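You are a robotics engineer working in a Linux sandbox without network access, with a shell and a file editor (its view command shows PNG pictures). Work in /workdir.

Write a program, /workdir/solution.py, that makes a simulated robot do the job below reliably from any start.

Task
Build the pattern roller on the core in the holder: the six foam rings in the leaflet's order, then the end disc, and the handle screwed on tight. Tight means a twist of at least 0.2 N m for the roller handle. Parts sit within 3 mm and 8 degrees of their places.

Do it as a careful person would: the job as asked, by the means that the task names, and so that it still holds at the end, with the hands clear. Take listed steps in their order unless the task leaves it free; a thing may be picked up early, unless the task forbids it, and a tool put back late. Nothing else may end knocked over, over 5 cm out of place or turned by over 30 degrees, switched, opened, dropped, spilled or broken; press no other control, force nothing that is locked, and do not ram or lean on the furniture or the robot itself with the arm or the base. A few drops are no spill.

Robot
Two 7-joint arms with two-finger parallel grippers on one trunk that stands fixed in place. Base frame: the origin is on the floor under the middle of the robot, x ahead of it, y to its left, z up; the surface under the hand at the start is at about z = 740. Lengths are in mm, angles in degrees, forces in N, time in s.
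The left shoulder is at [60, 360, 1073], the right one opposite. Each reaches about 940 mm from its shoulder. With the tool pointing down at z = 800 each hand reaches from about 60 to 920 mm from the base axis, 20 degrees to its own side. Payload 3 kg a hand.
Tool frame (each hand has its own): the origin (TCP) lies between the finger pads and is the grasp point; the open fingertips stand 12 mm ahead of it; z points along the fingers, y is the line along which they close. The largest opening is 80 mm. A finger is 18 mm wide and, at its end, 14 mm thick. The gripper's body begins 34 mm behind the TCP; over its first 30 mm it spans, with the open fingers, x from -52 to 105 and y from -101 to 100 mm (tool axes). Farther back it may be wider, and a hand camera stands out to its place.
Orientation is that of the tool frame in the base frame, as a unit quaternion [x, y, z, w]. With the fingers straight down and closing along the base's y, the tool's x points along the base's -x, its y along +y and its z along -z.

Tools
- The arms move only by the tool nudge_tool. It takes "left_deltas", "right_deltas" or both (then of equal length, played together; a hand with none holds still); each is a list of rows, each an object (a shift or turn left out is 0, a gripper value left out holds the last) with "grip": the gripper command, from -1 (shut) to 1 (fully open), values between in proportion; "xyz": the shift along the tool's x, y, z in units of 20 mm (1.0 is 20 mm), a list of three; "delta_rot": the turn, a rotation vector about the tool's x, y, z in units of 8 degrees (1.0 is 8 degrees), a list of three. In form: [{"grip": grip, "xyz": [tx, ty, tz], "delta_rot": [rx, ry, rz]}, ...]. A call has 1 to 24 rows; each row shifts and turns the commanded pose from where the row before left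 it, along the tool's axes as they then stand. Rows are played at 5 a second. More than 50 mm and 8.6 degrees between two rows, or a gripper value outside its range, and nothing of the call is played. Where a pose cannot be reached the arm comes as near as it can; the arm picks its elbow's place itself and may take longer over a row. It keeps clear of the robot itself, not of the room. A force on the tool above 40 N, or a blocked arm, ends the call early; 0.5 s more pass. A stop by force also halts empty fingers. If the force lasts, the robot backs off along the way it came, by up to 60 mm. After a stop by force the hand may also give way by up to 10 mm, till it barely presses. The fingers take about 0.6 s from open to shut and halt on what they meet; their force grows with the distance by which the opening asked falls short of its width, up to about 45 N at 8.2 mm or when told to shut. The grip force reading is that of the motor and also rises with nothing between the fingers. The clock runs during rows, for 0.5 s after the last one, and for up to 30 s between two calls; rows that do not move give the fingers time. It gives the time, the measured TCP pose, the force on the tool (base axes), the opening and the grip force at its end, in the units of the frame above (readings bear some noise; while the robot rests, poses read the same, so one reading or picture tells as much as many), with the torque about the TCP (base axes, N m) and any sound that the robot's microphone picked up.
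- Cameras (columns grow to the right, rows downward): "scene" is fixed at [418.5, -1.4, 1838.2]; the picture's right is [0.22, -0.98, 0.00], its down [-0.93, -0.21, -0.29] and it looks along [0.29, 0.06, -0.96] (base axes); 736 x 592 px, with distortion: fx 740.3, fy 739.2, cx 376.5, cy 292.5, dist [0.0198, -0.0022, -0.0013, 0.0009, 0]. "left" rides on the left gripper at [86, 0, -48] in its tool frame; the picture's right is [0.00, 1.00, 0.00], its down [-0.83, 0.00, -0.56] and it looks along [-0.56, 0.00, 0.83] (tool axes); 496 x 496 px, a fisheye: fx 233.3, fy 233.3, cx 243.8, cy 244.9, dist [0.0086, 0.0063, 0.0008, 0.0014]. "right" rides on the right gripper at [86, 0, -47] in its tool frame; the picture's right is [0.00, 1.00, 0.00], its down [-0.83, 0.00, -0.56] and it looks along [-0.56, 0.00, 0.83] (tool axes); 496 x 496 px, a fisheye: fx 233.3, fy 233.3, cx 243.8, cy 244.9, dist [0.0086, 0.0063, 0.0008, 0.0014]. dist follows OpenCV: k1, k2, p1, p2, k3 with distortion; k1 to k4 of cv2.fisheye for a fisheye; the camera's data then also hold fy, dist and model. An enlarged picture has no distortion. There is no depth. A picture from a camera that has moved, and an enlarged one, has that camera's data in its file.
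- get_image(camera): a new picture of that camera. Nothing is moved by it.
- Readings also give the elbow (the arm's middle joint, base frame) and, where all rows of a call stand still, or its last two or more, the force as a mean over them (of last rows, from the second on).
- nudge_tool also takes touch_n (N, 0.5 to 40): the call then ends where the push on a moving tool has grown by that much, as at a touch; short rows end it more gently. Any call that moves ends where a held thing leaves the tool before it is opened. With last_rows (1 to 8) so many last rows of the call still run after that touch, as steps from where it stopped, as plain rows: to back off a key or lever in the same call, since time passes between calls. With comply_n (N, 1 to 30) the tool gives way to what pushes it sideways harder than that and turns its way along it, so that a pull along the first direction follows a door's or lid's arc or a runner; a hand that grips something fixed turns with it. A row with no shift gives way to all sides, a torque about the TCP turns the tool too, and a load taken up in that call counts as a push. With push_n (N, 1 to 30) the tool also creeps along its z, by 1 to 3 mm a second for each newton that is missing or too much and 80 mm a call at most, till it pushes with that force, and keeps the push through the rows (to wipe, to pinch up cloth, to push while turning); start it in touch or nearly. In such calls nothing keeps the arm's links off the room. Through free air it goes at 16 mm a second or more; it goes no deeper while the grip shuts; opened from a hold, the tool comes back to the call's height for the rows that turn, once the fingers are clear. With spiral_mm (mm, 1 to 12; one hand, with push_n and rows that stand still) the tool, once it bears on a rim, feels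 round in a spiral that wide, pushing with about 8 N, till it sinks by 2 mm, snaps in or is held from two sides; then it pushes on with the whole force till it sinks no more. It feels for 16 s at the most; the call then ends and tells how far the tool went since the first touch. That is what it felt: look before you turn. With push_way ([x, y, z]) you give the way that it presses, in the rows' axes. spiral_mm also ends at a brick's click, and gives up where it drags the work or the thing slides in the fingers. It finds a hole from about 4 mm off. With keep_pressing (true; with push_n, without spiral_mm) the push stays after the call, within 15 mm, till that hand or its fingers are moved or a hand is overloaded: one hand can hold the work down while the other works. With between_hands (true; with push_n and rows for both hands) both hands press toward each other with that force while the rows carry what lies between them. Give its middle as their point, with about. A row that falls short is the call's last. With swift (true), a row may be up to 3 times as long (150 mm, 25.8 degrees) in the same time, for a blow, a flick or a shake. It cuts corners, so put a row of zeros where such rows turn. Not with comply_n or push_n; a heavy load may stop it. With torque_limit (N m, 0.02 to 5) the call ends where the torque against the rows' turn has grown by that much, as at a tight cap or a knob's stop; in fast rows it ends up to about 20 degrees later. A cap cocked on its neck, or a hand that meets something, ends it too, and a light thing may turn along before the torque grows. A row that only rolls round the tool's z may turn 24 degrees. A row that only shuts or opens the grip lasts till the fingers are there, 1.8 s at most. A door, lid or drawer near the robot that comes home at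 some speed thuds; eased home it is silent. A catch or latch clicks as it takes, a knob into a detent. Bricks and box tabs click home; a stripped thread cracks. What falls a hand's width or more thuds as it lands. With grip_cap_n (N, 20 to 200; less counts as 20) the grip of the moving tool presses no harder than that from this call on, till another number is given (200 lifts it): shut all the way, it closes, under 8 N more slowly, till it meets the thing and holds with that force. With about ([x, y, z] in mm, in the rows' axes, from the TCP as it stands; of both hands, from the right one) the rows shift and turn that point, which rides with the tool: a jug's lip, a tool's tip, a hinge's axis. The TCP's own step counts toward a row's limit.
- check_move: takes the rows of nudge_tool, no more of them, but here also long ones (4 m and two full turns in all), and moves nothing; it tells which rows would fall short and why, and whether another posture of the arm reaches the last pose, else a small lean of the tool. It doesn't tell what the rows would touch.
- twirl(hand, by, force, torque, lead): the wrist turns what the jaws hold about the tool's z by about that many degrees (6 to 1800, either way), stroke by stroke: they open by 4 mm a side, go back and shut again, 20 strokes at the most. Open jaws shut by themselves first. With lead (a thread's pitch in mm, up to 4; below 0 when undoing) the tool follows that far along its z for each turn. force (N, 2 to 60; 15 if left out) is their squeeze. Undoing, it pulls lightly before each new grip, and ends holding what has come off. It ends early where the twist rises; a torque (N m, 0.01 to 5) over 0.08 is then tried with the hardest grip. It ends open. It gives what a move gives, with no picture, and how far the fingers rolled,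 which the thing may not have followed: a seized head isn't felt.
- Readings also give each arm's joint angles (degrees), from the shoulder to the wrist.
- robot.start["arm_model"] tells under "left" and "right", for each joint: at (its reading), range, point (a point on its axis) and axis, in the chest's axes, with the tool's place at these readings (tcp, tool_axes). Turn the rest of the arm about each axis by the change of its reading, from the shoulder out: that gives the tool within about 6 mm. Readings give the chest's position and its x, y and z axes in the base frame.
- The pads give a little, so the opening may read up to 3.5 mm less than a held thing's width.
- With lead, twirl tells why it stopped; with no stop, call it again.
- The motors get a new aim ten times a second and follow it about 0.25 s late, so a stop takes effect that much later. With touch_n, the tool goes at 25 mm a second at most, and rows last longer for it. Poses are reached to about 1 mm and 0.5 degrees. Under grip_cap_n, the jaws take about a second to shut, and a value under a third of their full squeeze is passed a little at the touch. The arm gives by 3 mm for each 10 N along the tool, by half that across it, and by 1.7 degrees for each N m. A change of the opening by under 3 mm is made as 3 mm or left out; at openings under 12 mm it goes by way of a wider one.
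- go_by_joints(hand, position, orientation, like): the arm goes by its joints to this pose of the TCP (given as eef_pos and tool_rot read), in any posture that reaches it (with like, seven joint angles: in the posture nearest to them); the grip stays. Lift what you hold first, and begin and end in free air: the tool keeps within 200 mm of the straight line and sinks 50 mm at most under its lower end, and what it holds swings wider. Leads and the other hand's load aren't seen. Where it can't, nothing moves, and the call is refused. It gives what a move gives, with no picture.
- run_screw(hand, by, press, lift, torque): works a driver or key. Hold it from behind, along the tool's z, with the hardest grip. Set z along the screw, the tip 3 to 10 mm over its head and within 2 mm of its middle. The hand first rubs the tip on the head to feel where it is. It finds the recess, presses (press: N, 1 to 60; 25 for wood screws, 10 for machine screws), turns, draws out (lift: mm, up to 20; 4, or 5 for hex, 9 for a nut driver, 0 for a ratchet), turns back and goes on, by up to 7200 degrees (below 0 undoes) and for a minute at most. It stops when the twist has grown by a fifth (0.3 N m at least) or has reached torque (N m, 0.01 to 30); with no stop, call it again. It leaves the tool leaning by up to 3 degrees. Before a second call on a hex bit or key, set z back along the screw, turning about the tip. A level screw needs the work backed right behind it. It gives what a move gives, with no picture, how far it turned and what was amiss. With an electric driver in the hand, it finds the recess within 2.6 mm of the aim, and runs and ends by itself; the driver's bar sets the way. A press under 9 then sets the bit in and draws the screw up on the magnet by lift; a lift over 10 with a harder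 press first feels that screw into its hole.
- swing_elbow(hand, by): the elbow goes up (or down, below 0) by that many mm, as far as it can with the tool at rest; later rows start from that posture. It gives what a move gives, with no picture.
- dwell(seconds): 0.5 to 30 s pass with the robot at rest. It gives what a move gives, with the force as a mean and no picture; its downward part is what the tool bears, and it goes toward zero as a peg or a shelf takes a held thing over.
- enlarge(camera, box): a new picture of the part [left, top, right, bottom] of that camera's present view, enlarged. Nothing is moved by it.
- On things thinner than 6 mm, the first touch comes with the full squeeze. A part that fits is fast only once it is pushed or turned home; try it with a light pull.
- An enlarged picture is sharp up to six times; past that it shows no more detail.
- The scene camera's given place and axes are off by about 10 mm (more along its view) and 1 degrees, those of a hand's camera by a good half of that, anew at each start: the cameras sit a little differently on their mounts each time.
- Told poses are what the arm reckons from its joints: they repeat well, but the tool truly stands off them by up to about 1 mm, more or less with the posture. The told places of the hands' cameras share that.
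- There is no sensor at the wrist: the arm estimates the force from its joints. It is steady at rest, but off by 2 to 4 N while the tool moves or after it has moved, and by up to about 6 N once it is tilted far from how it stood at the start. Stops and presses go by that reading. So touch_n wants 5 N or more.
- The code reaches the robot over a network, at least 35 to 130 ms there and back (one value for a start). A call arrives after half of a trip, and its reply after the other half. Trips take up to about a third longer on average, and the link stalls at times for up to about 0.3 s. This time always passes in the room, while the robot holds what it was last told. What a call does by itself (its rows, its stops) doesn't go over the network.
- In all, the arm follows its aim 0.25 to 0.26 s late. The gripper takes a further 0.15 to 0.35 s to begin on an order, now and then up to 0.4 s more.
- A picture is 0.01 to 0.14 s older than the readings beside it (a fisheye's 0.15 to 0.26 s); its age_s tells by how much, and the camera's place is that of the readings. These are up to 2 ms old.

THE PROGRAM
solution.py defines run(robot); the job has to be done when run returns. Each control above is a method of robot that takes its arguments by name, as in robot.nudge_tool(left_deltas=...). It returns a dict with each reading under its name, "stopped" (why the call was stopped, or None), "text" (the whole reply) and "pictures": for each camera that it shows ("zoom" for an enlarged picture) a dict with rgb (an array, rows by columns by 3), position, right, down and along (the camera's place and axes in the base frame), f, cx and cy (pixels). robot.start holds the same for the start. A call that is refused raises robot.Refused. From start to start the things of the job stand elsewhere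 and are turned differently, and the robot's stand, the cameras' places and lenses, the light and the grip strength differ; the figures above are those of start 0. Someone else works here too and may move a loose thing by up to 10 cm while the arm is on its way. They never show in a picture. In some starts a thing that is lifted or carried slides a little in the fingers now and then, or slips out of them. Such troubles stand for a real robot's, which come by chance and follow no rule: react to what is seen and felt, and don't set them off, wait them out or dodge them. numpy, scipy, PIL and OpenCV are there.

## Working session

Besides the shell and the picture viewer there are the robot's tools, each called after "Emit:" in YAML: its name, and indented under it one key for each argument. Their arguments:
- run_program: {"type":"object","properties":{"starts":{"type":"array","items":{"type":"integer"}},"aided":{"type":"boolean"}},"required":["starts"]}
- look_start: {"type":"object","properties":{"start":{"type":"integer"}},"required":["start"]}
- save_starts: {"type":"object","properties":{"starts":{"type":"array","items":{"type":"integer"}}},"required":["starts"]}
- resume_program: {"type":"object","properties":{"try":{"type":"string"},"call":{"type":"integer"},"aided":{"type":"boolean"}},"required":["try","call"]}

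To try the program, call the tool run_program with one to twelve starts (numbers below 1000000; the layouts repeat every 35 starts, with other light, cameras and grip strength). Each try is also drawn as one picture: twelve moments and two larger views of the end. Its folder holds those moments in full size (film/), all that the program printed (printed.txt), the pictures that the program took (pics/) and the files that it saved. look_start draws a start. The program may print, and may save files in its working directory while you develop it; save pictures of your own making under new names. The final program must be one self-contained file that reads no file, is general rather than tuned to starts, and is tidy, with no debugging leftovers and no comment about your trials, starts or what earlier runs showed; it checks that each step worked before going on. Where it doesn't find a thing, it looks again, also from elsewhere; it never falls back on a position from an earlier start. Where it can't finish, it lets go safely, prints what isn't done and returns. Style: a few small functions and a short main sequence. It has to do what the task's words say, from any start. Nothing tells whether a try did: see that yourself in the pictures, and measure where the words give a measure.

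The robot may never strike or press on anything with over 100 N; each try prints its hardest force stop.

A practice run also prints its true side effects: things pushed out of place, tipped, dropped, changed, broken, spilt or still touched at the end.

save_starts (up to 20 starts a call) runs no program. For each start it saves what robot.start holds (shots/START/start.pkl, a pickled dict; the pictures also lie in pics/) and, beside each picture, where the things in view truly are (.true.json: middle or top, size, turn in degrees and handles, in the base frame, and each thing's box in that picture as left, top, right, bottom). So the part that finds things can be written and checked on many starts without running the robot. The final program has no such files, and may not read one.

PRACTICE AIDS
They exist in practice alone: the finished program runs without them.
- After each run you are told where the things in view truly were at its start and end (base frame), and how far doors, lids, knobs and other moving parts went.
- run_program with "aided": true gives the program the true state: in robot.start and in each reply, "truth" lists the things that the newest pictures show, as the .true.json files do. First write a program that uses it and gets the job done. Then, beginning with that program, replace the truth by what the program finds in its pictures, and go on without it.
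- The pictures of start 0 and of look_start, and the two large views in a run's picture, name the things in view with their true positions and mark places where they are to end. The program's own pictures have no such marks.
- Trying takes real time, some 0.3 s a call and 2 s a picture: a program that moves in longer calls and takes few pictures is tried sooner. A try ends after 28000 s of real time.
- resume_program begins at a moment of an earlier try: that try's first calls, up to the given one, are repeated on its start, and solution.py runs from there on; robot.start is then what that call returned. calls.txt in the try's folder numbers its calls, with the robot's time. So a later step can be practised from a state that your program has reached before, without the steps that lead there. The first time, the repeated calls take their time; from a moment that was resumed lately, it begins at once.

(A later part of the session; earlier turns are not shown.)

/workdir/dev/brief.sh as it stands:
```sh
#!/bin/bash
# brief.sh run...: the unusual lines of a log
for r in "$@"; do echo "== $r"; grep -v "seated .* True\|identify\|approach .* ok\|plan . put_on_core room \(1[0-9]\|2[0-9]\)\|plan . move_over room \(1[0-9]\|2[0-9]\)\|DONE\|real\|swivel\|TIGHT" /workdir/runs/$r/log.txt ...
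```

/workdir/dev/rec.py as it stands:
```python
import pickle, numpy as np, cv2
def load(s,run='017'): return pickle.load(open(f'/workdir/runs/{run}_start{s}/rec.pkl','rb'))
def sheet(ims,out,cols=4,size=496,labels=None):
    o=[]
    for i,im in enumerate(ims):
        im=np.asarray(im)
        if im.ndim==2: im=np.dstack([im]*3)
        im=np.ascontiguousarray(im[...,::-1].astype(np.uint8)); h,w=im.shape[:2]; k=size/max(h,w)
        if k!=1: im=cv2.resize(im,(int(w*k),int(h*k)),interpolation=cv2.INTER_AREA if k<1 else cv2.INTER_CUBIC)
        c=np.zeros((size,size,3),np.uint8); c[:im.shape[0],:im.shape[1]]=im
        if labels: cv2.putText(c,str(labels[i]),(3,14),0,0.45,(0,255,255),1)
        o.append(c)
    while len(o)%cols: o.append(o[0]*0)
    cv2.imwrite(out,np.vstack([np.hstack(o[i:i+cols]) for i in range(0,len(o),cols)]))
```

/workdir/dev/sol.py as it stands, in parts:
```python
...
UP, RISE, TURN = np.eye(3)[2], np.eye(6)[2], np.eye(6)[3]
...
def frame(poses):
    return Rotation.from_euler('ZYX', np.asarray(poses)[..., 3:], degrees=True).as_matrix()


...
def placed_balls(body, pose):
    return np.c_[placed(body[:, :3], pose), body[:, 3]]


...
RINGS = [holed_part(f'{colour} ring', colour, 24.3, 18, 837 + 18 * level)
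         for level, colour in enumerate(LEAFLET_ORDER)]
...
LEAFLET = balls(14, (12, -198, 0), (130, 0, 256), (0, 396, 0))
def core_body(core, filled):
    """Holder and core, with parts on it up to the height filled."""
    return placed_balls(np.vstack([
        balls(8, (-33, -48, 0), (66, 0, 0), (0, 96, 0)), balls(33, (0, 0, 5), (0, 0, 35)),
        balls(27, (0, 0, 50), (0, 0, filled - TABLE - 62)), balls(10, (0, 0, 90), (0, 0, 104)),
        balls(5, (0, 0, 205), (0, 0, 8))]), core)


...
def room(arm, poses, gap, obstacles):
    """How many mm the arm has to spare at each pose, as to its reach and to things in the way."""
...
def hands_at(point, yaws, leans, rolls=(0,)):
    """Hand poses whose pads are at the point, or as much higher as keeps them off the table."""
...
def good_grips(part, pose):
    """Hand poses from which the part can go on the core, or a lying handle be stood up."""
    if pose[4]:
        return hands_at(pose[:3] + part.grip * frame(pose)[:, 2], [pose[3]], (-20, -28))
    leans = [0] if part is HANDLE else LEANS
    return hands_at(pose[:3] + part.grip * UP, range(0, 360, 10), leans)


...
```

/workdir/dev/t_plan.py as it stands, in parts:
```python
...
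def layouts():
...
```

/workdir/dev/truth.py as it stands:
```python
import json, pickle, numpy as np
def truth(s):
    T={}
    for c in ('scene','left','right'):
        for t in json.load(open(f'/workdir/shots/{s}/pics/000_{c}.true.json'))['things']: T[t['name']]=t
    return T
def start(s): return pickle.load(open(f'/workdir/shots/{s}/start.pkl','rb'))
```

```bash
cd /workdir; dev/brief.sh 032_start25 032_start12 032_start22 032_start6
```

```text
== 032_start25
 52 core [708.5 150. 740. -0.3 0. 0. ] err [-1.5 -0. -0.3] 
 100 thread_on True red ring l lean 0 true off [-2. -0.2 0.7 -1. 0. ] gauge -0.7 probes [-5.6] gap 52.1
 153 thread_on True orange ring l lean 0 true off [-1.1 0.1 -0.4 0.5 0. ] gauge -0.4 probes [-5.5] gap 52.1
 206 thread_on True yellow ring l lean 10 true off [-1.5 -0. 0.5 0.1 0. ] gauge -0.6 probes [-5.5] gap 52.1
 259 thread_on True green ring l lean 10 true off [-1. 0. 0.2 -0.9 0. ] gauge -0.8 probes [-6.4] gap 52.0
 314 thread_on True blue ring l lean 0 true off [-2.5 -0.1 0.1 -0.1 0. ] gauge -0.9 probes [-6.4] gap 52.1
 321 plan l drag room -3 pick [849, 140, 769, 100, 28, 0] put [835, 154, 769, 100, 28, 0]
 341 plan l drag room -2 pick [850, 140, 769, 100, 28, 0] put [836, 154, 769, 100, 28, 0]
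 347 nudge_tool left {'touch_n': 8} -> TOUCH [850.4 140. 772.1] F [-1.7 0.4 0.4] 
 348 dragged [-0.4 0.1 0.7 -0.2 -0.1 -0.1] wanted [-14.1 14.1] moved [-13. 16. 0.]
 358 plan l drag room -5 pick [836, 171, 769, 80, 12, 0] put [758, 191, 769, 80, 12, 0]
 377 plan l drag room -6 pick [837, 168, 769, 84, 12, 0] put [759, 189, 769, 84, 12, 0]
 383 nudge_tool left {'touch_n': 8} -> TOUCH [838.2 167.8 771.4] F [0.9 0.4 2.5] 
 384 LEANT ['the left forearm leant on something, up to 43 N']
 384 nudge_tool left {'touch_n': 25} -> the arm was blocked (forearm on something outside) [830.8 173.1 776.9] F [-0.5 0.6 0.7] 
 384 dragged [ 71.4 -15.8 8. 0.3 0.1 -1.1] wanted [-77.3 20.7] moved [-3. 3. 0.]
 385 LEANT ['the left forearm leant on something, up to 14 N']
 388 LEANT ['the left forearm leant on something, up to 14 N']
 393 plan l drag room -4 pick [830, 165, 769, 84, 16, 0] put [753, 186, 769, 84, 16, 0]
 413 plan l drag room -5 pick [833, 169, 769, 88, 16, 0] put [756, 189, 769, 88, 16, 0]
 419 nudge_tool left {'touch_n': 8} -> TOUCH [833.2 168. 772.1] F [-0.2 0.5 1.7] 
 421 LEANT ['the left forearm leant on something, up to 44 N']
 421 nudge_tool left {'touch_n': 25} -> the arm was blocked (forearm on something outside) [809.6 181.5 782.1] F [0. 0.7 0.2] 
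 421 dragged [54. -7.7 13.2 0.7 0.4 -1. ] wanted [-77.3 20.7] moved [-6. 4. 0.]
 422 LEANT ['the left forearm leant on something, up to 9 N']
 424 LEANT ['the left forearm leant on something, up to 9 N']
 430 plan l drag room -3 pick [824, 168, 773, 88, 16, 5] put [747, 188, 773, 88, 16, 5]
 449 plan l drag room -2 pick [827, 169, 773, 92, 12, 5] put [813, 184, 773, 92, 12, 5]
 455 nudge_tool left {'touch_n': 8} -> TOUCH [825.8 170. 788.7] F [0.4 1.5 1.6] 
 455 dragged [ 13.3 -13.6 16. -0. 0.4 0.6] wanted [-14.1 14.1] moved [0. 0. 0.]
 464 plan l drag room -3 pick [824, 168, 773, 88, 16, 5] put [747, 188, 773, 88, 16, 5]
 483 plan l drag room -4 pick [827, 170, 773, 92, 12, 5] put [749, 190, 773, 92, 12, 5]
 489 nudge_tool left {'touch_n': 8} -> TOUCH [828.7 169.5 776.4] F [ 1.1 -0.3 0.7] 
 491 nudge_tool left {'touch_n': 25} -> TOUCH [824.5 173.6 776.3] F [2.4 2.7 2.1] 
 491 dragged [ 75.2 -16.8 3.6 0.4 0.3 -0.2] wanted [-77.3 20.7] moved [-1. 4. 0.]
 500 plan l drag room -2 pick [825, 173, 773, 92, 12, 5] put [748, 194, 773, 92, 12, 5]
 520 plan l drag room -3 pick [826, 174, 773, 92, 12, 5] put [748, 194, 773, 92, 12, 5]
 526 nudge_tool left {'touch_n': 8} -> TOUCH [827.5 173.2 776.1] F [-0.3 1. 2. ] 
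 528 nudge_tool left {'touch_n': 25} -> TOUCH [817.8 179.9 777.4] F [3.4 2.2 1.9] 
 528 dragged [ 69.3 -14.5 4.7 0.7 0.2 0.5] wanted [-77.3 20.7] moved [-4. 5. 0.]
 537 plan l drag room -3 pick [819, 174, 773, 92, 16, 5] put [742, 194, 773, 92, 16, 5]
 556 plan l drag room -3 pick [822, 179, 773, 92, 8, 5] put [745, 199, 773, 92, 8, 5]
 563 nudge_tool left {'touch_n': 8} -> TOUCH [822.7 179. 775.9] F [3.4 2.1 0. ] 
 564 nudge_tool left {'touch_n': 25} -> TOUCH [819.9 182.4 776.2] F [4.5 2. 1.1] 
 564 dragged [ 75.3 -16.8 3.4 0.2 0.2 0. ] wanted [-77.3 20.7] moved [-1. 3. 0.]
 574 plan l drag room -2 pick [819, 179, 773, 88, 8, 5] put [813, 199, 773, 88, 8, 5]
 594 plan l drag room -2 pick [821, 182, 773, 92, 8, 5] put [744, 202, 773, 92, 8, 5]
 600 nudge_tool left {'touch_n': 8} -> TOUCH [821.6 181.5 776.1] F [-0.3 -0.3 1.6] 
 602 LEANT ['the left forearm leant on something, up to 41 N']
 602 nudge_tool left {'touch_n': 25} -> the arm was blocked (forearm on something outside) [795.5 192.3 785.3] F [-1.1 1.6 0.2] 
 602 dragged [ 51.7 -10.2 12.5 0.4 0.7 -1.1] wanted [-77.3 20.7] moved [-7. 4. 0.]
 603 LEANT ['the left forearm leant on something, up to 6 N']
 606 LEANT ['the left forearm leant on something, up to 6 N']
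 612 plan l drag room -1 pick [812, 182, 776, 92, 12, 10] put [792, 187, 776, 92, 12, 10]
 632 plan l drag room -4 pick [814, 190, 773, 88, 12, 5] put [794, 195, 773, 88, 12, 5]
 638 nudge_tool left {'touch_n': 8} -> TOUCH [813.9 189.2 775.9] F [-1.1 0.4 2. ] 
 640 dragged [ 0.6 -0.1 3.8 -0.2 0. 0.1] wanted [-19.3 5.2] moved [-16. 5. 0.]
 649 plan l drag room 4 pick [796, 193, 776, 84, 12, 10] put [777, 187, 776, 84, 12, 10]
 670 plan l drag room 3 pick [799, 200, 776, 80, 8, 10] put [794, 180, 776, 80, 8, 10]
 677 nudge_tool left {'touch_n': 8} -> TOUCH [799.9 200.3 779.9] F [0.2 0.9 1.8] 
 679 dragged [0.4 0.5 1.9 0.2 0.1 0.1] wanted [ -5.2 -19.3] moved [ -1. -17. 0.]
 688 plan l drag room 8 pick [795, 179, 776, 80, 12, 10] put [780, 193, 776, 80, 12, 10]
 708 plan l drag room 6 pick [797, 183, 776, 80, 8, 10] put [791, 203, 776, 80, 8, 10]
 715 nudge_tool left {'touch_n': 8} -> TOUCH [797.2 182.9 778.1] F [-0.8 0.6 2.9] 
 717 dragged [ 0.2 -0.4 1.3 -0.1 0.1 -0.1] wanted [-5.2 19.3] moved [-3. 20. 0.]
 726 plan l drag room 6 pick [791, 202, 776, 76, 8, 10] put [796, 182, 776, 76, 8, 10]
 746 plan l drag room 5 pick [792, 204, 776, 80, 8, 10] put [798, 185, 776, 80, 8, 10]
 754 nudge_tool left {'touch_n': 8} -> TOUCH [794.1 203.6 780.2] F [-0.6 0.8 2. ] 
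 755 dragged [-1.3 0.3 1.7 0.2 -0.2 -0.1] wanted [ 5.2 -19.3] moved [ 6. -16. 0.]
 764 plan l drag room 6 pick [795, 183, 776, 80, 8, 10] put [790, 202, 776, 80, 8, 10]
 784 plan l drag room 6 pick [797, 186, 776, 84, 12, 10] put [777, 192, 776, 84, 12, 10]
 792 nudge_tool left {'touch_n': 8} -> TOUCH [798.2 186.2 780. ] F [-0.4 1. 2.1] 
 794 dragged [-0.7 -0.1 2.2 -0.1 -0.1 -0. ] wanted [-19.3 5.2] moved [-16. 5. 0.]
 802 plan l drag room 8 pick [780, 196, 776, 72, 16, 10] put [785, 177, 776, 72, 16, 10]
 823 plan l drag room 8 pick [782, 201, 776, 72, 16, 10] put [777, 181, 776, 72, 16, 10]
 830 nudge_tool left {'touch_n': 8} -> TOUCH [781.5 200.5 776.4] F [-0.9 0.8 1.4] 
 832 dragged [ 2. 1.1 -0.2 -0.2 0.3 -0.6] wanted [ -5.2 -19.3] moved [ -3. -17. 0.]
 840 plan l drag room 7 pick [776, 181, 772, 68, 20, 5] put [790, 167, 772, 68, 20, 5]
 861 plan l drag room 9 pick [778, 183, 776, 72, 16, 10] put [773, 202, 776, 72, 16, 10]
 869 nudge_tool left {'touch_n': 8} -> TOUCH [780.1 182.7 775.5] F [-0.3 0.4 0.9] 
 870 dragged [ 1.3 -0.5 -0.3 -0.2 0.2 -0.2] wanted [-5.2 19.3] moved [-4. 18. 0.]
== 032_start12
 54 core [709.8 99.2 740. -0.8 0. 0. ] err [-0.2 -0.8 -0.8] 
 102 thread_on True red ring r lean 10 true off [ 0.4 -0.6 0.8 0. 0. ] gauge -1.6 probes [-5.9] gap 52.2
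 157 thread_on True orange ring l lean 0 true off [ 0. -1.3 0.1 0.1 0. ] gauge -0.6 probes [-5.4] gap 52.2
 211 thread_on True yellow ring l lean 0 true off [-0.6 -0.5 -0.4 0.1 0. ] gauge -0.1 probes [-5.1] gap 52.2
 219 plan r drag room 13 pick [790, 35, 761, -8, -8, 10] put [769, -42, 761, -8, -8, 10]
 240 plan r drag room 11 pick [791, 38, 761, -8, -8, 10] put [770, -39, 761, -8, -8, 10]
 246 nudge_tool right {'touch_n': 8} -> TOUCH [790.6 37.9 762.8] F [ 1.5 -2.9 0.4] 
 251 dragged [ 0.7 2.2 1.3 0. -0.1 0.1] wanted [-20.7 -77.3] moved [-19. -68. 0.]
 306 thread_on True green ring r lean -20 true off [-1. -0.6 -0.6 -1.9 0. ] gauge -0.2 probes [-6.2] gap 52.4
 361 thread_on True blue ring l lean 10 true off [-0.4 -1.3 0.5 2.9 0. ] gauge -0.8 probes [-5.9] gap 52.4
 425 thread_on True purple ring r lean 10 true off [ 0.5 -0.5 -3.1 -4.9 0. ] gauge 2.8 probes [20.8 21. -0.2] gap 52.2
 480 thread_on True end disc r lean -10 true off [-0.5 -0.5 0.8 -1.1 1. ] gauge -1.1 probes [0.] gap 46.0
 489 plan r move_over room 8 pick [653, 178, 756, -1, -20, 0] put [522, 2, 756, -30, -20, 0]
 508 plan r move_over room 9 pick [656, 183, 757, 180, 40, 0] put [418, 11, 757, 120, 40, 0]
 554 set_down [ 0.8 0.3 -0.6 0. 0. 0.1] gap 29.6
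 610 set_down [ 0.2 0.3 -1.8 0.7 0.1 0.9] gap 29.2
 668 thread_on True handle l lean 0 true off [-0.3 -1.4 0.6 1.2 0. ] gauge -0.9 probes [ 6. 6. 6. -0.1] gap 29.2
 750 twirl left -> [ 709.1 99.4 1007.1] F [ 1. -1.8 1.1] 1130.0
 784 twirl left -> rose to the torque asked for [ 709.8 100.3 1006.8] F [-1. -1.4 -0.2] 312.0
 815 twirl left -> rose to the torque asked for [ 708.8 104.7 1007.5] F [ 0.2 -1.4 -0.2] 60.0
== 032_start22
 52 core [658.9 200.1 740. 0.7 0. 0. ] err [-1.1 0.1 0.7] 
 98 thread_on True red ring l lean 0 true off [-1.3 0.2 0.4 -0.2 0. ] gauge -0.8 probes [-5.5] gap 51.9
 153 thread_on True orange ring l lean 20 true off [0.2 0.6 0.2 2.1 0. ] gauge -0.5 probes [-6.5] gap 51.9
 205 thread_on True yellow ring l lean 20 true off [-0.7 0. 0.2 0.1 0. ] gauge -0.4 probes [-6.7] gap 51.9
 258 thread_on True green ring l lean 10 true off [-0.7 -0.5 0.6 -0.7 0. ] gauge -0.6 probes [-5.7] gap 51.9
 312 thread_on True blue ring l lean 10 true off [-0.2 0.5 0.4 -1.1 0. ] gauge -0.7 probes [-6.3] gap 51.9
 365 thread_on True purple ring l lean 0 true off [-1.8 0. 0.8 0.8 1. ] gauge -1.6 probes [-0.2] gap 51.9
 373 plan l drag room 11 pick [852, 167, 760, -124, 52, 0] put [795, 110, 760, -124, 52, 0]
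 392 plan l drag room 9 pick [855, 165, 760, -124, 48, 0] put [798, 108, 760, -124, 48, 0]
 397 nudge_tool left {'touch_n': 8} -> TOUCH [856.1 164.1 763.9] F [-2.3 1.7 -0.3] 
 402 dragged [-0.7 0.8 2.6 0.1 -0.1 0.4] wanted [-56.6 -56.6] moved [-51. -52. 0.]
 436 REFUSED go_by_joints {'hand': 'left', 'position': [np.float64(655.7386380496491), np.float64(200.4615026864587), np.float64(1080.0)], 'orientation': [np.float64(0.24566986772063928), np.float64(0
 452 set_down [ 0.8 -0.3 -0.2 0.1 -0.1 0.1] gap 45.6
 506 thread_on True end disc l lean -20 true off [-1.5 0.1 0.2 -0.1 0. ] gauge -0.8 probes [0.2] gap 45.9
 556 set_down [-1.2 -0.3 -1.3 0.4 0.4 0.6] gap 28.8
 604 thread_on True handle l lean 0 true off [-1.2 0.2 -0.4 -1.8 0. ] gauge 0.0 probes [0.1] gap 28.8
 689 twirl left -> [ 659.2 199.9 1007. ] F [-2. 0.8 0.9] 1110.0
 727 twirl left -> rose to the torque asked for [ 659.9 200.2 1006.2] F [-1.1 -0.2 1.9] 312.0
 741 twirl left -> rose to the torque asked for [ 659.9 200.5 1006.3] F [-2.3 0.1 0.1] 2.0
== 032_start6
 51 core [709.8 149.9 740. -0.2 0. 0. ] err [-0.2 -0.1 -0.2] 
 88 thread_on False red ring r lean -10 true off [ 0.4 -0.4 0.4 -0.4 0. ] gauge 13.5 probes [] gap 52.1
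 106 set_down [ 0.6 -0.6 0.4 -0. 0.1 -0.2] gap 52.1
 152 thread_on False red ring r lean -10 true off [ 0.1 -0.5 -0.3 0.2 0. ] gauge 13.9 probes [] gap 52.1
 171 set_down [-0. -0.9 0. 0.3 -0.1 -0.3] gap 52.1
 216 thread_on False red ring r lean -10 true off [-0.1 0.1 0.1 -0.8 0. ] gauge 13.7 probes [] gap 52.1
 228 nudge_tool right {'touch_n': 8} -> the held thing left the tool [721.1 60.7 910.8] F [1.8 0.1 2.1] 
 228 set_down [ 0.4 -0.2 155.4 0.6 0.3 -0.3] gap 42.0
 286 thread_on True red ring l lean 0 true off [-1.2 0.4 0.7 3.6 0. ] gauge -0.7 probes [20.3 -6.2] gap 52.1
 340 thread_on True orange ring l lean 0 true off [-1.2 0.1 -0.2 0.9 0. ] gauge -0.5 probes [-5.3] gap 52.1
 394 thread_on True yellow ring l lean 0 true off [-0.2 0.3 -0.7 -1.4 0. ] gauge -0.3 probes [-5.4] gap 52.1
 446 thread_on True green ring l lean 10 true off [ 0.1 0.8 -0. 0.1 0. ] gauge -0.3 probes [-6.7] gap 52.1
 499 thread_on True blue ring l lean 10 true off [-0.7 0.4 0.5 0. 0. ] gauge -1.0 probes [-5.2] gap 52.1
 554 thread_on True purple ring l lean -20 true off [0.1 0.7 0.1 0. 0. ] gauge -0.7 probes [0.4] gap 52.1
 564 plan r drag room 14 pick [814, 45, 761, 0, -28, 0] put [794, -33, 761, 0, -28, 0]
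 583 plan r drag room 11 pick [813, 47, 761, -4, -28, 0] put [757, -9, 761, -4, -28, 0]
 589 nudge_tool right {'touch_n': 8} -> TOUCH [814.4 48.2 764.6] F [1.6 0. 2.5] 
 593 dragged [-0.7 -0.9 1.7 0.3 0.1 -0.5] wanted [-56.6 -56.6] moved [-54. -53. 0.]
 645 thread_on True end disc l lean -10 true off [-1. 1.2 0.9 -0.1 0. ] gauge -1.1 probes [0.4] gap 45.8
 652 plan l move_over room 9 pick [747, 256, 756, -41, -20, 0] put [489, -10, 798, 0, 70, 0]
 696 nudge_tool left {'touch_n': 8} -> TOUCH [489.6 -11.1 799.4] F [-0.2 1.6 -3. ] 
 696 set_down [ 0.2 -1.1 1.4 -0.9 0.2 -0.9] gap 28.7
 748 thread_on True handle l lean 0 true off [ 2.5 -0.2 -0.2 -9.3 1. ] gauge -0.9 probes [6.1 6. 0. ] gap 25.5
 832 twirl left -> [ 708.5 149.1 1007.3] F [-0.2 0.7 0.2] 1120.0
 870 twirl left -> rose to the torque asked for [ 708.4 148.7 1006.8] F [-0.5 0.5 -0.2] 312.0
 882 twirl left -> rose to the torque asked for [ 708.6 148.6 1006.9] F [-0.5 1.5 0.1] 2.0
```

```bash
cd /workdir; grep REFUSED runs/032_start22/log.txt | sed 's/np.float64//g' | cut -c1-900; awk '$1>400 && $1<510' runs/032_start22/log.txt | grep plan;  awk '$1>55 && $1<300' runs/032_start6/log.txt | grep plan; python3 - <<'EOF'
import pickle
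R=pickle.load(open('runs/032_start6/replies.pkl','rb'))
for r in R:
    if 75<r[0]<92:
        d=r[6]; s=r[2]
        print(r[0],r[1],r[3] if r[1]=='nudge_tool' else '',r[4],round(r[5]),d[s+'_eef_pos'],d[s+'_joint angles'],[l for l in d['text'].split('\n') if not l.startswith(('left_','right_','chest','clock'))])
EOF
```

```text
 436    REFUSED go_by_joints {'hand': 'left', 'position': [(655.7386380496491), (200.4615026864587), (1080.0)], 'orientation': [(0.24566986772063928), (0.9070107704176464), (0.08941651930642801), (-0.33012492259087944)], 'like': [(18.383293630959415), (48.426848705818905), (0.0), (43.19693257418603), (-9.616684954880252), (127.32434975134349), (-15.057156046170803)]} it found no way there; nothing moved
 409   plan l put_on_core room 21 pick [837, 88, 757, -140, 40, 0] put [661, 199, 953, -31, 40, 0]
 427   plan l put_on_core room 19 pick [840, 88, 757, -140, 40, 0] put [661, 199, 953, -30, 40, 0]
 462   plan l put_on_core room 15 pick [839, 88, 756, 30, -20, 0] put [658, 201, 952, -41, -20, 0]
 480   plan l put_on_core room 14 pick [841, 88, 756, 30, -20, 0] put [658, 201, 952, -41, -20, 0]
  69   plan r put_on_core room 11 pick [719, 62, 755, 80, -10, 0] put [709, 150, 933, 6, -10, 0]
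 116   plan r put_on_core room 13 pick [718, 60, 755, 80, -10, 0] put [709, 150, 933, 6, -10, 0]
 133   plan r put_on_core room 11 pick [720, 62, 755, 80, -10, 0] put [709, 150, 933, 7, -10, 0]
 180   plan r put_on_core room 13 pick [719, 59, 755, 80, -10, 0] put [709, 150, 933, 6, -10, 0]
 197   plan r put_on_core room 11 pick [721, 61, 755, 80, -10, 0] put [709, 150, 933, 6, -10, 0]
 236   plan l put_on_core room 18 pick [718, 52, 754, 70, 0, 0] put [710, 150, 932, -3, 0, 0]
 254   plan l put_on_core room 17 pick [721, 52, 754, 70, 0, 0] put [710, 150, 932, -3, 0, 0]
 294   plan l put_on_core room 22 pick [717, -27, 754, 30, 0, 0] put [710, 150, 932, 6, 0, 0]
75.2 nudge_tool {} 1 -2 [718.7, 62.7, 755.6] [30.9, 65.5, 1.0, 63.6, 9.2, 44.5, -54.9] ["right joints allow a turn about the tool's z of: [190.0, -170.0]"]
78.0 nudge_tool {} 10 1 [718.3, 63.3, 1079.9] [29.9, 44.3, 2.1, 53.1, 6.1, 76.0, -49.8] ["right joints allow a turn about the tool's z of: [180.0, -170.0]"]
80.8 go_by_joints  0 -1 [689.4, 134.2, 1079.8] [40.4, 49.6, -2.2, 44.5, -3.7, 77.5, 33.3] []
85.3 nudge_tool {'touch_n': 8} 7 -1 [708.9, 149.2, 993.0] [40.2, 60.9, -2.3, 36.8, -3.6, 74.0, 34.7] ["right joints allow a turn about the tool's z of: [90.0, -250.0]"]
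86.4 nudge_tool {} 3 163 [708.6, 155.7, 986.8] [40.4, 67.4, -2.3, 26.0, -3.4, 78.4, 34.3] ['right hand out of reach, approached as far as the arm can: row 2 (row 2: the arm is stretched; short by 11.0 mm and 0.0 degrees)', "right joints allow a turn about the tool's z of: [80.0, -250.0]"]
87.6 nudge_tool {'touch_n': 10} 20 0 [706.6, 158.1, 985.9] [40.9, 66.2, -3.2, 28.3, -2.6, 77.2, 34.4] ['right hand out of reach, approached as far as the arm can: row 3 (row 3: the arm is stretched; short by 3.0 mm and 0.0 degrees)', "right joints allow a turn about the tool's z of: [80.0, -250.0]"]
89.2 nudge_tool {} 5 -4 [682.8, 139.5, 1080.8] [42.3, 49.1, -4.9, 45.2, -1.8, 77.5, 33.8] ["right joints allow a turn about the tool's z of: [90.0, -250.0]"]
91.9 go_by_joints  0 0 [719.5, 62.4, 1080.1] [30.4, 44.5, 0.7, 52.7, 7.5, 76.3, -50.5] []
```

```bash
cd /workdir; cat > tmp/t3.py <<'EOF'
import sys; sys.path.insert(0,'dev')
from t_plan import *
core,L,bare,P=layouts()[25]
ob=np.vstack([placed_balls(LEAFLET,L),core_body(core,918),[[*P[6][:2],743,34]]])
def coarse(pose):
    hands=hands_at(pose[:3]+17*UP,range(0,360,6),range(-36,53,6),(-10,0,10)); f=np.c_[44*frame(hands)[...,1],0*hands[:,3:]]
    return np.vstack([hands+f,hands-f])
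xs=range(755,900,20); print('   ',*['%14d'%x for x in xs])
for y in range(245,40,-20):
    row=[]
    for x in xs:
        p=np.array([x,y,749,0,0,0.]); h=coarse(p)
        if (cdist([p[:3]],ob[:,:3])[0]-ob[:,3]).min()<24: row.append(' '*14); continue
        t=[room(a,h,80,ob) for a in arms]; k=int(t[1].max()>t[0].max()); b=h[t[k].argmax()]
        g=max(room(a,good_grips(RINGS[5],p),70,ob).max() for a in arms)
        row.append('%3.0f/%3.0f%s%3d,%-3d'%(max(g,-99),max(t[k].max(),-99),'lr'[k],b[3],b[4]))
    print('%3d'%y,*row)
EOF
python3 tmp/t3.py
```

```text
               755            775            795            815            835            855            875            895
245  11/ 22l  0,0    15/ 22l  6,-6                                                              -20/-11l 54,-36 -22/-20l246,36 
225                  8/ 22l 12,-6    2/ 18l240,0                                 -14/ -5l 30,-30 -22/-13l 78,0   -22/-17l222,36 
205                 -4/ 22l 24,-6   -5/ 19l 18,-12  -8/ 11l240,6   -13/  6l 72,6   -13/  0l 90,6   -22/-11l 90,12  -22/-12l108,12 
185                 -3/ 15l 18,-6   -1/ 12l 12,-12  -7/ 13l 78,18  -11/ 11l 84,12  -14/  3l 90,12  -22/ -4l 96,18  -22/ -7l108,24 
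165                 -4/ 14l 48,24    0/  7l 66,24   -1/ 11l 66,18   -5/ 10l 72,12   -7/  3l 84,24  -15/  1l114,18  -18/  0l126,30 
145                -10/  5l228,-24   0/  4l 72,30   -7/  7l 54,12   -3/  9l 60,24   -6/  8l 72,24  -12/ -1l 84,24  -22/  4l120,36 
125                 -5/ 19l168,-6  -15/ 16l156,-6  -15/ 10l144,-6   -8/ 10l204,48   -4/ -0l 66,18  -10/ -4l108,30  -40/  3l114,36 
105                 -3/ 22l144,-6   -1/ 22l144,-6  -14/ 18l150,0    -5/ 14l198,48   -2/ -0l294,6   -31/ -4l102,42  -57/  2l114,48 
 85                  7/ 22l138,-6    2/ 22l138,0     3/ 21l156,6     0/ 15l192,42    9/ 11l288,6   -39/ -0l 36,-36 -62/ -5l210,48 
 65  21/ 22l138,-6   16/ 22l138,-6   14/ 22l138,0    11/ 22l138,6    12/ 18r348,-36  12/ 12r162,42  -19/  8l 30,-36 -56/ -4l204,48 
 45  22/ 22l 60,-12  22/ 22l138,-6   20/ 22l138,0    17/ 22l138,6    19/ 22l270,6     8/ 16r258,36  -21/ 14l204,42  -99/ -4l150,42 
```

```bash
cd /workdir; wc -l dev/sol.py; cat dev/sol.py | sed -n 1,420p
```

```text
803 dev/sol.py
"""Builds the pattern roller: six foam rings and the end disc on the core, the handle screwed on.

A pose is [x, y, z, yaw, pitch, roll] in the base frame (mm, degrees). Unturned, a part stands
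as it will on the core, and a hand points down with its camera on the side toward the robot.
"""
import itertools
from collections import namedtuple

import cv2
import numpy as np
from scipy import ndimage
from scipy.linalg import null_space
from scipy.spatial import ConvexHull
from scipy.spatial.distance import cdist
from scipy.spatial.transform import Rotation

TABLE, STUD_TOP, TRAVEL = 740., 957., 1080.
SHOULDER = {'left': np.array([60., 360, 1073]), 'right': np.array([60., -360, 1073])}
TIGHT = .4          # N m; the wrist's reading is rough, so this is well over the 0.2 needed
TRIES = 15          # rounds of looking and handling for one part
UP, RISE, TURN = np.eye(3)[2], np.eye(6)[2], np.eye(6)[3]
HOVER = 60 * RISE
TO_TOOL = np.diag([-1., 1, -1])
RANDOM = np.random.default_rng(0)


class Stuck(Exception):
    """The job cannot go on."""


# ---------------------------------------------------------------- geometry

def unit(vectors):
    return vectors / np.linalg.norm(vectors, axis=-1, keepdims=True)


def frame(poses):
    return Rotation.from_euler('ZYX', np.asarray(poses)[..., 3:], degrees=True).as_matrix()


def placed(points, poses):
    return points @ np.swapaxes(frame(poses), -1, -2) + poses[..., None, :3]


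def at_height(pose, z):
    return np.r_[pose[:2], z, pose[3:]]


def moved_with(hand, part, goal):
    """Where a hand that holds a part comes to be when the part goes to the goal."""
    offset = frame(goal) @ ((hand[:3] - part[:3]) @ frame(part))
    return np.concatenate([goal[..., :3] + offset, hand[3:] + goal[..., 3:] - part[3:]], axis=-1)


def change(start, end):
    """What leads from one pose to the other, with each angle the short way round."""
    way = end - start
    return np.concatenate([way[..., :3], (way[..., 3:] + 180) % 360 - 180], axis=-1)


def apart(start, end):
    return np.linalg.norm(change(start, end), axis=-1)


def steps_between(start, end, step):
    way = change(start, end)
    count = max(np.linalg.norm(way[:3]) / step, np.linalg.norm(way[3:]) / 7.5)
    return np.linspace(start, start + way, 2 + int(count))[1:]


def bearing(vector):
    return np.degrees(np.arctan2(vector[1], vector[0]))


def box(xs, ys, zs):
    return np.array(list(itertools.product(xs, ys, zs)), float)


def prism(sides, radius, *heights):
    angles = (np.arange(sides) + .5) * 2 * np.pi / sides
    return np.array([(radius * np.cos(a), radius * np.sin(a), z) for a in angles for z in heights])


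def balls(radius, corner, *edges):
    """Rows of [x, y, z, radius] that fill what the edges span from the corner."""
    points = np.array([corner], float)
    for edge in np.array(edges, float):
        shares = np.linspace(0, 1, 2 + int(np.linalg.norm(edge) / radius))
        points = (points[:, None] + shares[:, None] * edge).reshape(-1, 3)
    return np.c_[points, np.full(len(points), radius)]


def placed_balls(body, pose):
    return np.c_[placed(body[:, :3], pose), body[:, 3]]


# ---------------------------------------------------------------- the things

# A colour is the logarithm of red, green and blue, less their mean.
COLOURS = {'teal': (-.21, .11, .11), 'pale': (.02, .01, -.03), 'wood': (.26, .05, -.3),
           'red': (.69, -.33, -.36), 'orange': (.65, -.04, -.6), 'yellow': (.48, .32, -.78),
           'green': (-.23, .4, -.16), 'blue': (-.44, -.04, .5), 'purple': (.02, -.32, .31)}
DARK = np.full(3, -1 / 3)

# A shape is a list of convex solids: their corners, and how they stand out from what lies around.
# A part is gripped that far over its middle, let go at one height and seated at the other.
Part = namedtuple('Part', 'name colour shape width gap height grip release seat')


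def tint(colour):
    return unit(np.subtract(COLOURS[colour], COLOURS['teal']))


def holed_part(name, colour, radius, height, seat):
    top, hole = height / 2, DARK - tint(colour) / 2
    shape = [(prism(24, radius, -top, top), tint(colour)),
             (prism(4, 13.1, top), hole), (prism(4, 12, top - 1), hole)]
    return Part(name, colour, shape, 2 * radius + 1, 2 * radius + 21, height, 0, max(seat, 927), seat)


LEAFLET_ORDER = ('red', 'orange', 'yellow', 'green', 'blue', 'purple')
RINGS = [holed_part(f'{colour} ring', colour, 24.3, 18, 837 + 18 * level)
         for level, colour in enumerate(LEAFLET_ORDER)]
DISC = holed_part('end disc', 'wood', 23.3, 10, 941)
HANDLE = Part('handle', 'wood', [(np.vstack([prism(6, 15, -33, 33), prism(6, 13, -35, 35)]),
                                  tint('wood'))], 28, 48, 70, 22, 986, 981)
PLATE = [(box((-40, 40), (-55, 55), (0, 7)), tint('wood'))]
SHAFT = [(box((-8, 8), (-8, 8), (140, 201)), tint('wood'))]
PADS = [(np.vstack([box((-9, 9), (40.3 * side, 48.8 * side), (4.9, -8.8)),
                    box((-5.5, 5.5), (40.3 * side, 48.8 * side), (-11.8,))]), DARK)
        for side in (-1, 1)]

# The arm is made of rounded boxes: their middle, their half sizes, and a radius added all round.
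HAND = np.array([(0, 0, 71, 12, 93, 29, 8), (36, 0, 62, 12, 12, 14, 4), (-92, 0, 65, 14, 16, 16, 3),
                 (-50, 0, 92, 24, 10, 12, 6), (0, 45, 130, 26, 33, 8, 12), (0, 0, 195, 0, 0, 58, 45)])
WRIST = np.array([(44, 0, 0, 44, 0, 0, 48), (0, -38, 0, 0, 38, 0, 48)])
FOREARM = np.array([(-130, -38, 0, 130, 38, 0, 48)])
LEAFLET = balls(14, (12, -198, 0), (130, 0, 256), (0, 396, 0))


def core_body(core, filled):
    """Holder and core, with parts on it up to the height filled."""
    return placed_balls(np.vstack([
        balls(8, (-33, -48, 0), (66, 0, 0), (0, 96, 0)), balls(33, (0, 0, 5), (0, 0, 35)),
        balls(27, (0, 0, 50), (0, 0, filled - TABLE - 62)), balls(10, (0, 0, 90), (0, 0, 104)),
        balls(5, (0, 0, 205), (0, 0, 8))]), core)


# ---------------------------------------------------------------- seeing

CELL = 4.
GRID = box(np.arange(150, 1250, CELL), np.arange(-850, 850, CELL), [TABLE]).reshape(275, -1, 3)


def project(picture, points):
    axes = np.array([picture[name] for name in ('right', 'down', 'along')])
    local = (points - picture['position']) @ axes.T
    off_axis = np.hypot(local[..., 0], local[..., 1]) + 1e-9
    angle = np.arctan2(off_axis, local[..., 2])
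    if picture.get('model') == 'fisheye':
        bent = angle * np.polyval([*picture['dist'][::-1], 1], angle ** 2)
    else:
        bent = np.tan(np.minimum(angle, 1.5))
    focal = picture['f'], picture.get('fy', picture['f'])
    return local[..., :2] * (bent / off_axis)[..., None] * focal + (picture['cx'], picture['cy'])


def sample(picture, image, points):
    """What the image shows at a two-dimensional array of points in the room."""
    return cv2.remap(image, np.float32(project(picture, points)), None, cv2.INTER_LINEAR)


def logged(picture):
    return np.log(cv2.GaussianBlur(np.float32(picture['rgb']), (0, 0), .7) + 10)


def colour_maps(picture, points):
    """For each colour, which of the points show it."""
    seen = sample(picture, logged(picture), points)
    offsets = (seen - seen.mean(-1, keepdims=True))[..., None, :] - list(COLOURS.values())
    nearest = np.linalg.norm(offsets, axis=-1).argmin(-1)
    return {colour: nearest == index for index, colour in enumerate(COLOURS)}


def outline(corners, eye, count=40):
    """Points around a convex solid as seen from the eye, and the directions into it."""
    rays = corners - eye
    middle = rays.mean(0)
    rim = corners[ConvexHull(rays @ null_space([middle]) / (rays @ middle)[:, None]).vertices]
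    edges = np.roll(rim, -1, 0) - rim
    ends = np.r_[0, np.cumsum(np.linalg.norm(edges, axis=1))]
    steps = np.interp((np.arange(count) + .5) / count, ends / ends[-1], range(len(ends)))
    points = rim[steps.astype(int)] + steps[:, None] % 1 * edges[steps.astype(int)]
    normals = unit(np.cross(edges[steps.astype(int)], points - eye))
    return np.stack([points, normals * np.sign(normals @ middle)[:, None]])


def fit(picture, shape, pose, spread):
    """Searches around the pose for the one that lays the shape's outline on the picture's edges.

    Gives that pose and the share of the outline that the picture bears out.
    """
    image, scatter = logged(picture), np.diag(np.square(spread))
    tints = np.repeat([solid_tint for _, solid_tint in shape], 40, axis=0)
    pixel = np.linalg.norm(pose[:3] - picture['position']) / picture['f']
    for width in np.geomspace(max(*spread[:3], 3), 1.2 * pixel, 20):
        poses = np.vstack([pose, RANDOM.multivariate_normal(pose, scatter, 200)])
        eye = (picture['position'] - pose[:3]) @ frame(pose)
        points, inward = np.hstack([outline(corners, eye) for corners, _ in shape])
        inner, outer = (sample(picture, image, placed(points + side * inward, poses))
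                        for side in (width, -width))
        contrast = ((inner - outer) * tints).sum(-1)
        best = poses[np.argsort(np.arcsinh(10 * contrast).sum(1))[-25:]]
        pose, scatter = best.mean(0), .3 * scatter + np.cov(best.T)
    return pose, np.mean(contrast[0] > .06)


def blobs(picture, core):
    """Colour and place of every small thing that the picture shows on the table."""
    covered = np.zeros(picture['rgb'].shape[:2], np.float32)
    for corners in (box((-46, 46), (-61, 61), (0, 12)), prism(12, 36, 0, 215)):
        rim = cv2.convexHull(np.int32(project(picture, placed(corners, core))))
        cv2.fillConvexPoly(covered, rim, 1)
    points = GRID + 10 * UP
    maps, clear = colour_maps(picture, points), sample(picture, covered, points) < .5
    for colour in ('wood', *LEAFLET_ORDER):
        labels, count = ndimage.label(ndimage.uniform_filter(1. * (maps[colour] & clear), 6) > .5)
        for blob in (labels == label for label in range(1, count + 1)):
            if 300 < blob.sum() * CELL ** 2 < 7000:
                around = ndimage.binary_dilation(blob, iterations=8) & ~blob & clear
                if maps['teal'][around].mean() > .3:
                    yield colour, points[blob].mean(0)


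def leaflet_pose(bare):
    """The leaflet's foot cuts a square notch, 420 mm wide, into the bare table."""
    offsets = box(*[np.arange(-70, 71) * CELL] * 2, [0])
    scores = []
    for yaw in range(0, 360, 2):
        back, side, _ = (offsets @ frame([0, 0, 0, yaw, 0, 0])).T
        inside, near = ((-rim < back) & (back < 150) & (abs(side) < 210 + rim) for rim in (0, 30))
        kernel = (near & ~inside) / np.sum(near & ~inside) - inside / np.sum(inside)
        match = cv2.filter2D(np.float32(bare), -1, kernel.reshape(141, 141),
                             borderType=cv2.BORDER_CONSTANT)
        scores.append((match.max(), *GRID.reshape(-1, 3)[match.argmax()], yaw, 0, 0))
    return np.array(max(scores)[1:])


def core_guess(pictures):
    """The spot over which the pictures show wood all the way up."""
    votes = sum(1 * colour_maps(picture, GRID + height * UP)['wood']
                for picture in pictures for height in range(0, 200, 20))
    return np.r_[GRID.reshape(-1, 3)[ndimage.uniform_filter(1. * votes, 3).argmax()], 0, 0, 0]


# ---------------------------------------------------------------- the arms

Posture = namedtuple('Posture', 'reach joints wrist wrist_axes forearm_axes')


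def posture(side, poses):
    """How the arm stands at each of the hand poses when its elbow is up."""
    shoulder, hand, outward = SHOULDER[side], frame(poses), np.sign(SHOULDER[side][1])
    wrist = top = poses[:, :3] + 207 * hand[..., 2]
    for share in (1, .5, .5, .5, .5, .5):
        span, level = np.linalg.norm(wrist - shoulder, axis=1), unit((wrist - shoulder) * [1, 1, 0])
        at_shoulder, at_wrist = (np.arccos(np.minimum(1, (span ** 2 + sign * (393 ** 2 - 327 ** 2))
                                                      / (2 * link * span))) for sign, link in ((-1, 327), (1, 393)))
        drop = np.arcsin((shoulder - wrist)[:, 2] / span)
        upper, slope = drop - at_shoulder + 1.32, drop + at_wrist + .21
        forearm = level * np.cos(slope)[:, None] - UP * np.sin(slope)[:, None]
        hinge = np.cross(hand[..., 2], forearm)
        ahead = np.cross(unit(hinge), hand[..., 2])
        wrist = wrist + share * (top - 88 * ahead - wrist)
    heading, across = bearing(level.T), np.cross(level, hinge)[:, 2]
    twist = (225 - bearing(np.einsum('ni,nij->jn', ahead, hand)) * outward) % 360 - 225
    roll = np.arctan2(-hinge[:, 2] / np.cos(slope), across) * outward
    bend = np.arccos(-np.sum(forearm * hand[..., 2], axis=1))
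    joints = np.c_[-heading * outward, np.degrees([upper, 0 * upper, slope - upper + 1.57, roll, bend]).T, twist]
    reach = np.min([717 - span, span - 330, twist + 203, 113 - twist, 40 * across - 6], axis=0)
    return Posture(reach, joints, wrist, *(np.stack([x, unit(hinge), np.cross(x, unit(hinge))], axis=-1)
                                           for x in (ahead, forearm)))


class Arm:
    """One arm with its fingers and its camera."""

    def __init__(self, robot, side):
        self.robot, self.side = robot, side
        self.camera_shift, self.camera_turn = np.zeros(3), np.eye(3)
        self.note(robot.start)

    def note(self, reply):
        self.stopped, self.gap = reply['stopped'], reply[f'{self.side}_finger_gap']
        axes = Rotation.from_quat(reply[f'{self.side}_tool_rot']).as_matrix() @ TO_TOOL
        angles = Rotation.from_matrix(axes).as_euler('ZYX', degrees=True)
        self.pose = np.r_[reply[f'{self.side}_eef_pos'], angles]

    def nudge(self, rows, **options):
        self.note(self.robot.nudge_tool(**{f'{self.side}_deltas': rows}, **options))

    def move(self, *poses, step=45, **options):
        """Goes straight from pose to pose, and tells whether it got there."""
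        way = [self.pose]
        for pose in (*poses, poses[-1]):
            way.extend(steps_between(way[-1], pose, step))
        for first in range(0, len(way) - 1, 20):
            leg = np.array(way[first:first + 21])
            axes = frame(leg) @ TO_TOOL
            turns = Rotation.from_matrix(axes[:-1].swapaxes(1, 2) @ axes[1:]).as_rotvec(degrees=True)
            self.nudge([{'xyz': list(shift @ tool / 20), 'delta_rot': list(turn / 8)}
                        for shift, tool, turn in zip(np.diff(leg[:, :3], axis=0), axes, turns)],
                       **options)
            if self.stopped or apart(self.pose, leg[-1]) > 15:
                return False
        return True

    def feel(self, *poses, force=8):
        """Goes slowly along the poses or to a touch, and tells whether it came near the last."""
        self.move(*poses, step=20, touch_n=force)
        return np.linalg.norm((self.pose - poses[-1])[:3]) < 3.5

    def probe(self, start, depth):
        """Goes to the start and from there gently down. Gives the height of a touch, or None."""
        self.move(at_height(self.pose, start[2]), start)
        self.move(start, start - depth * RISE, step=2, touch_n=10)
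        return self.pose[2] if self.stopped else None

    def high_over(self, pose):
        """The pose lifted above all things, and drawn in where that is out of reach."""
        pose = at_height(pose, max(pose[2], TRAVEL))
        for _ in range(12):
            if posture(self.side, pose[None]).reach < 4 and pose[0] > 550:
                pose[:2] += 5 * unit(SHOULDER[self.side][:2] - pose[:2])
        return pose

    def swing(self, pose):
        """Goes by the joints, to a posture with the elbow up and so well away from the room."""
        turn = Rotation.from_matrix(frame(pose) @ TO_TOOL).as_quat()
        try:
            self.note(self.robot.go_by_joints(
                hand=self.side, position=list(pose[:3]), orientation=list(turn),
                like=list(posture(self.side, pose[None]).joints[0])))
        except self.robot.Refused:
            return False
        return not self.stopped

    def travel(self, pose):
        """Goes up, across above all things and down again, and tells whether it got there."""
        leaving, arriving = (at_height(p, max(p[2], 940)) for p in (self.pose, pose))
        return (self.move(leaving, self.high_over(leaving)) and self.swing(self.high_over(pose))
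                and self.feel(arriving, pose))

    def lookout(self, number=0):
        mirror = np.sign(SHOULDER[self.side][1])
        return LOOKOUTS[number] * [1, mirror, 1, mirror, 1, 1]

    def go_to_lookout(self, number=0):
        pose = self.lookout(number)
        if apart(self.pose, pose) > 15 and not any(self.travel(pose) for _ in range(3)):
            raise Stuck(f'the {self.side} arm is blocked')
        if self.gap < 78:
            self.jaws(80)

    def jaws(self, gap):
        self.nudge([{'grip': gap / 40 - 1}])

    def holds(self, part):
        return abs(self.gap - part.width) < 7

    def look(self, point=None, radius=0):
        """The camera's whole picture, or an enlarged one of what lies around a point."""
        picture = self.corrected(self.robot.get_image(camera=self.side)['pictures'][self.side])
        if point is None:
            return picture
        half = 1.1 * picture['f'] * radius / np.linalg.norm(point[:3] - picture['position'])
        half, middle = np.clip(half, 30, 150), project(picture, point[:3])
        middle = np.clip(middle, half, picture['rgb'].shape[0] - 1 - half)
        area = [int(edge) for edge in (*middle - half, *middle + half)]
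        return self.corrected(self.robot.enlarge(camera=self.side, box=area)['pictures']['zoom'])

    def corrected(self, picture):
        tcp, axes = self.pose[:3], frame(self.pose)
        turn = axes @ self.camera_turn @ axes.T
        return dict(picture, position=tcp + turn @ (picture['position'] - tcp - axes @ self.camera_shift),
                    **{name: turn @ picture[name] for name in ('right', 'down', 'along')})

    def calibrate(self):
        """Finds how the camera truly sits from where it sees the open finger pads."""
        self.jaws(80)
        for number in range(len(LOOKOUTS)):
            seen, support = fit(self.look(), PADS, self.pose, (6, 6, 6, .7, 0, .7))
            if support > .85:
                self.camera_shift = (seen - self.pose)[:3] @ frame(self.pose)
                self.camera_turn = frame(seen).T @ frame(self.pose)
                return
            self.go_to_lookout(number)
        raise Stuck(f'the {self.side} camera does not show its fingers')

    def aim_camera(self, core):
        """Corrects the camera's tilt, which the pads hardly show, by where it sees the holder."""
        picture = self.look(core, 90)
        seen, support = fit(picture, PLATE, core, (10, 10, 0, 2, 0, 0))
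        eye, tcp, axes = picture['position'], self.pose[:3], frame(self.pose)
        sighted = eye + unit(seen[:3] - eye) * np.linalg.norm(core[:3] - eye)
        if support > .55:
            turn = Rotation.align_vectors((core[:3] - tcp) @ axes, (sighted - tcp) @ axes)[0]
            self.camera_turn = turn.as_matrix() @ self.camera_turn


# ---------------------------------------------------------------- finding things

LOOKOUTS = np.array([[450., 400, 1160, -40, -20, 0], [640, 330, 1120, -60, -5, 0],
                     [420, 240, 1150, 0, -12, 0], [560, 480, 1150, -110, -12, 0]])
Scene = namedtuple('Scene', 'pose obstacles spots')


def stand_back(arms, lookout=0):
    for arm in arms:
        arm.go_to_lookout(lookout)
```

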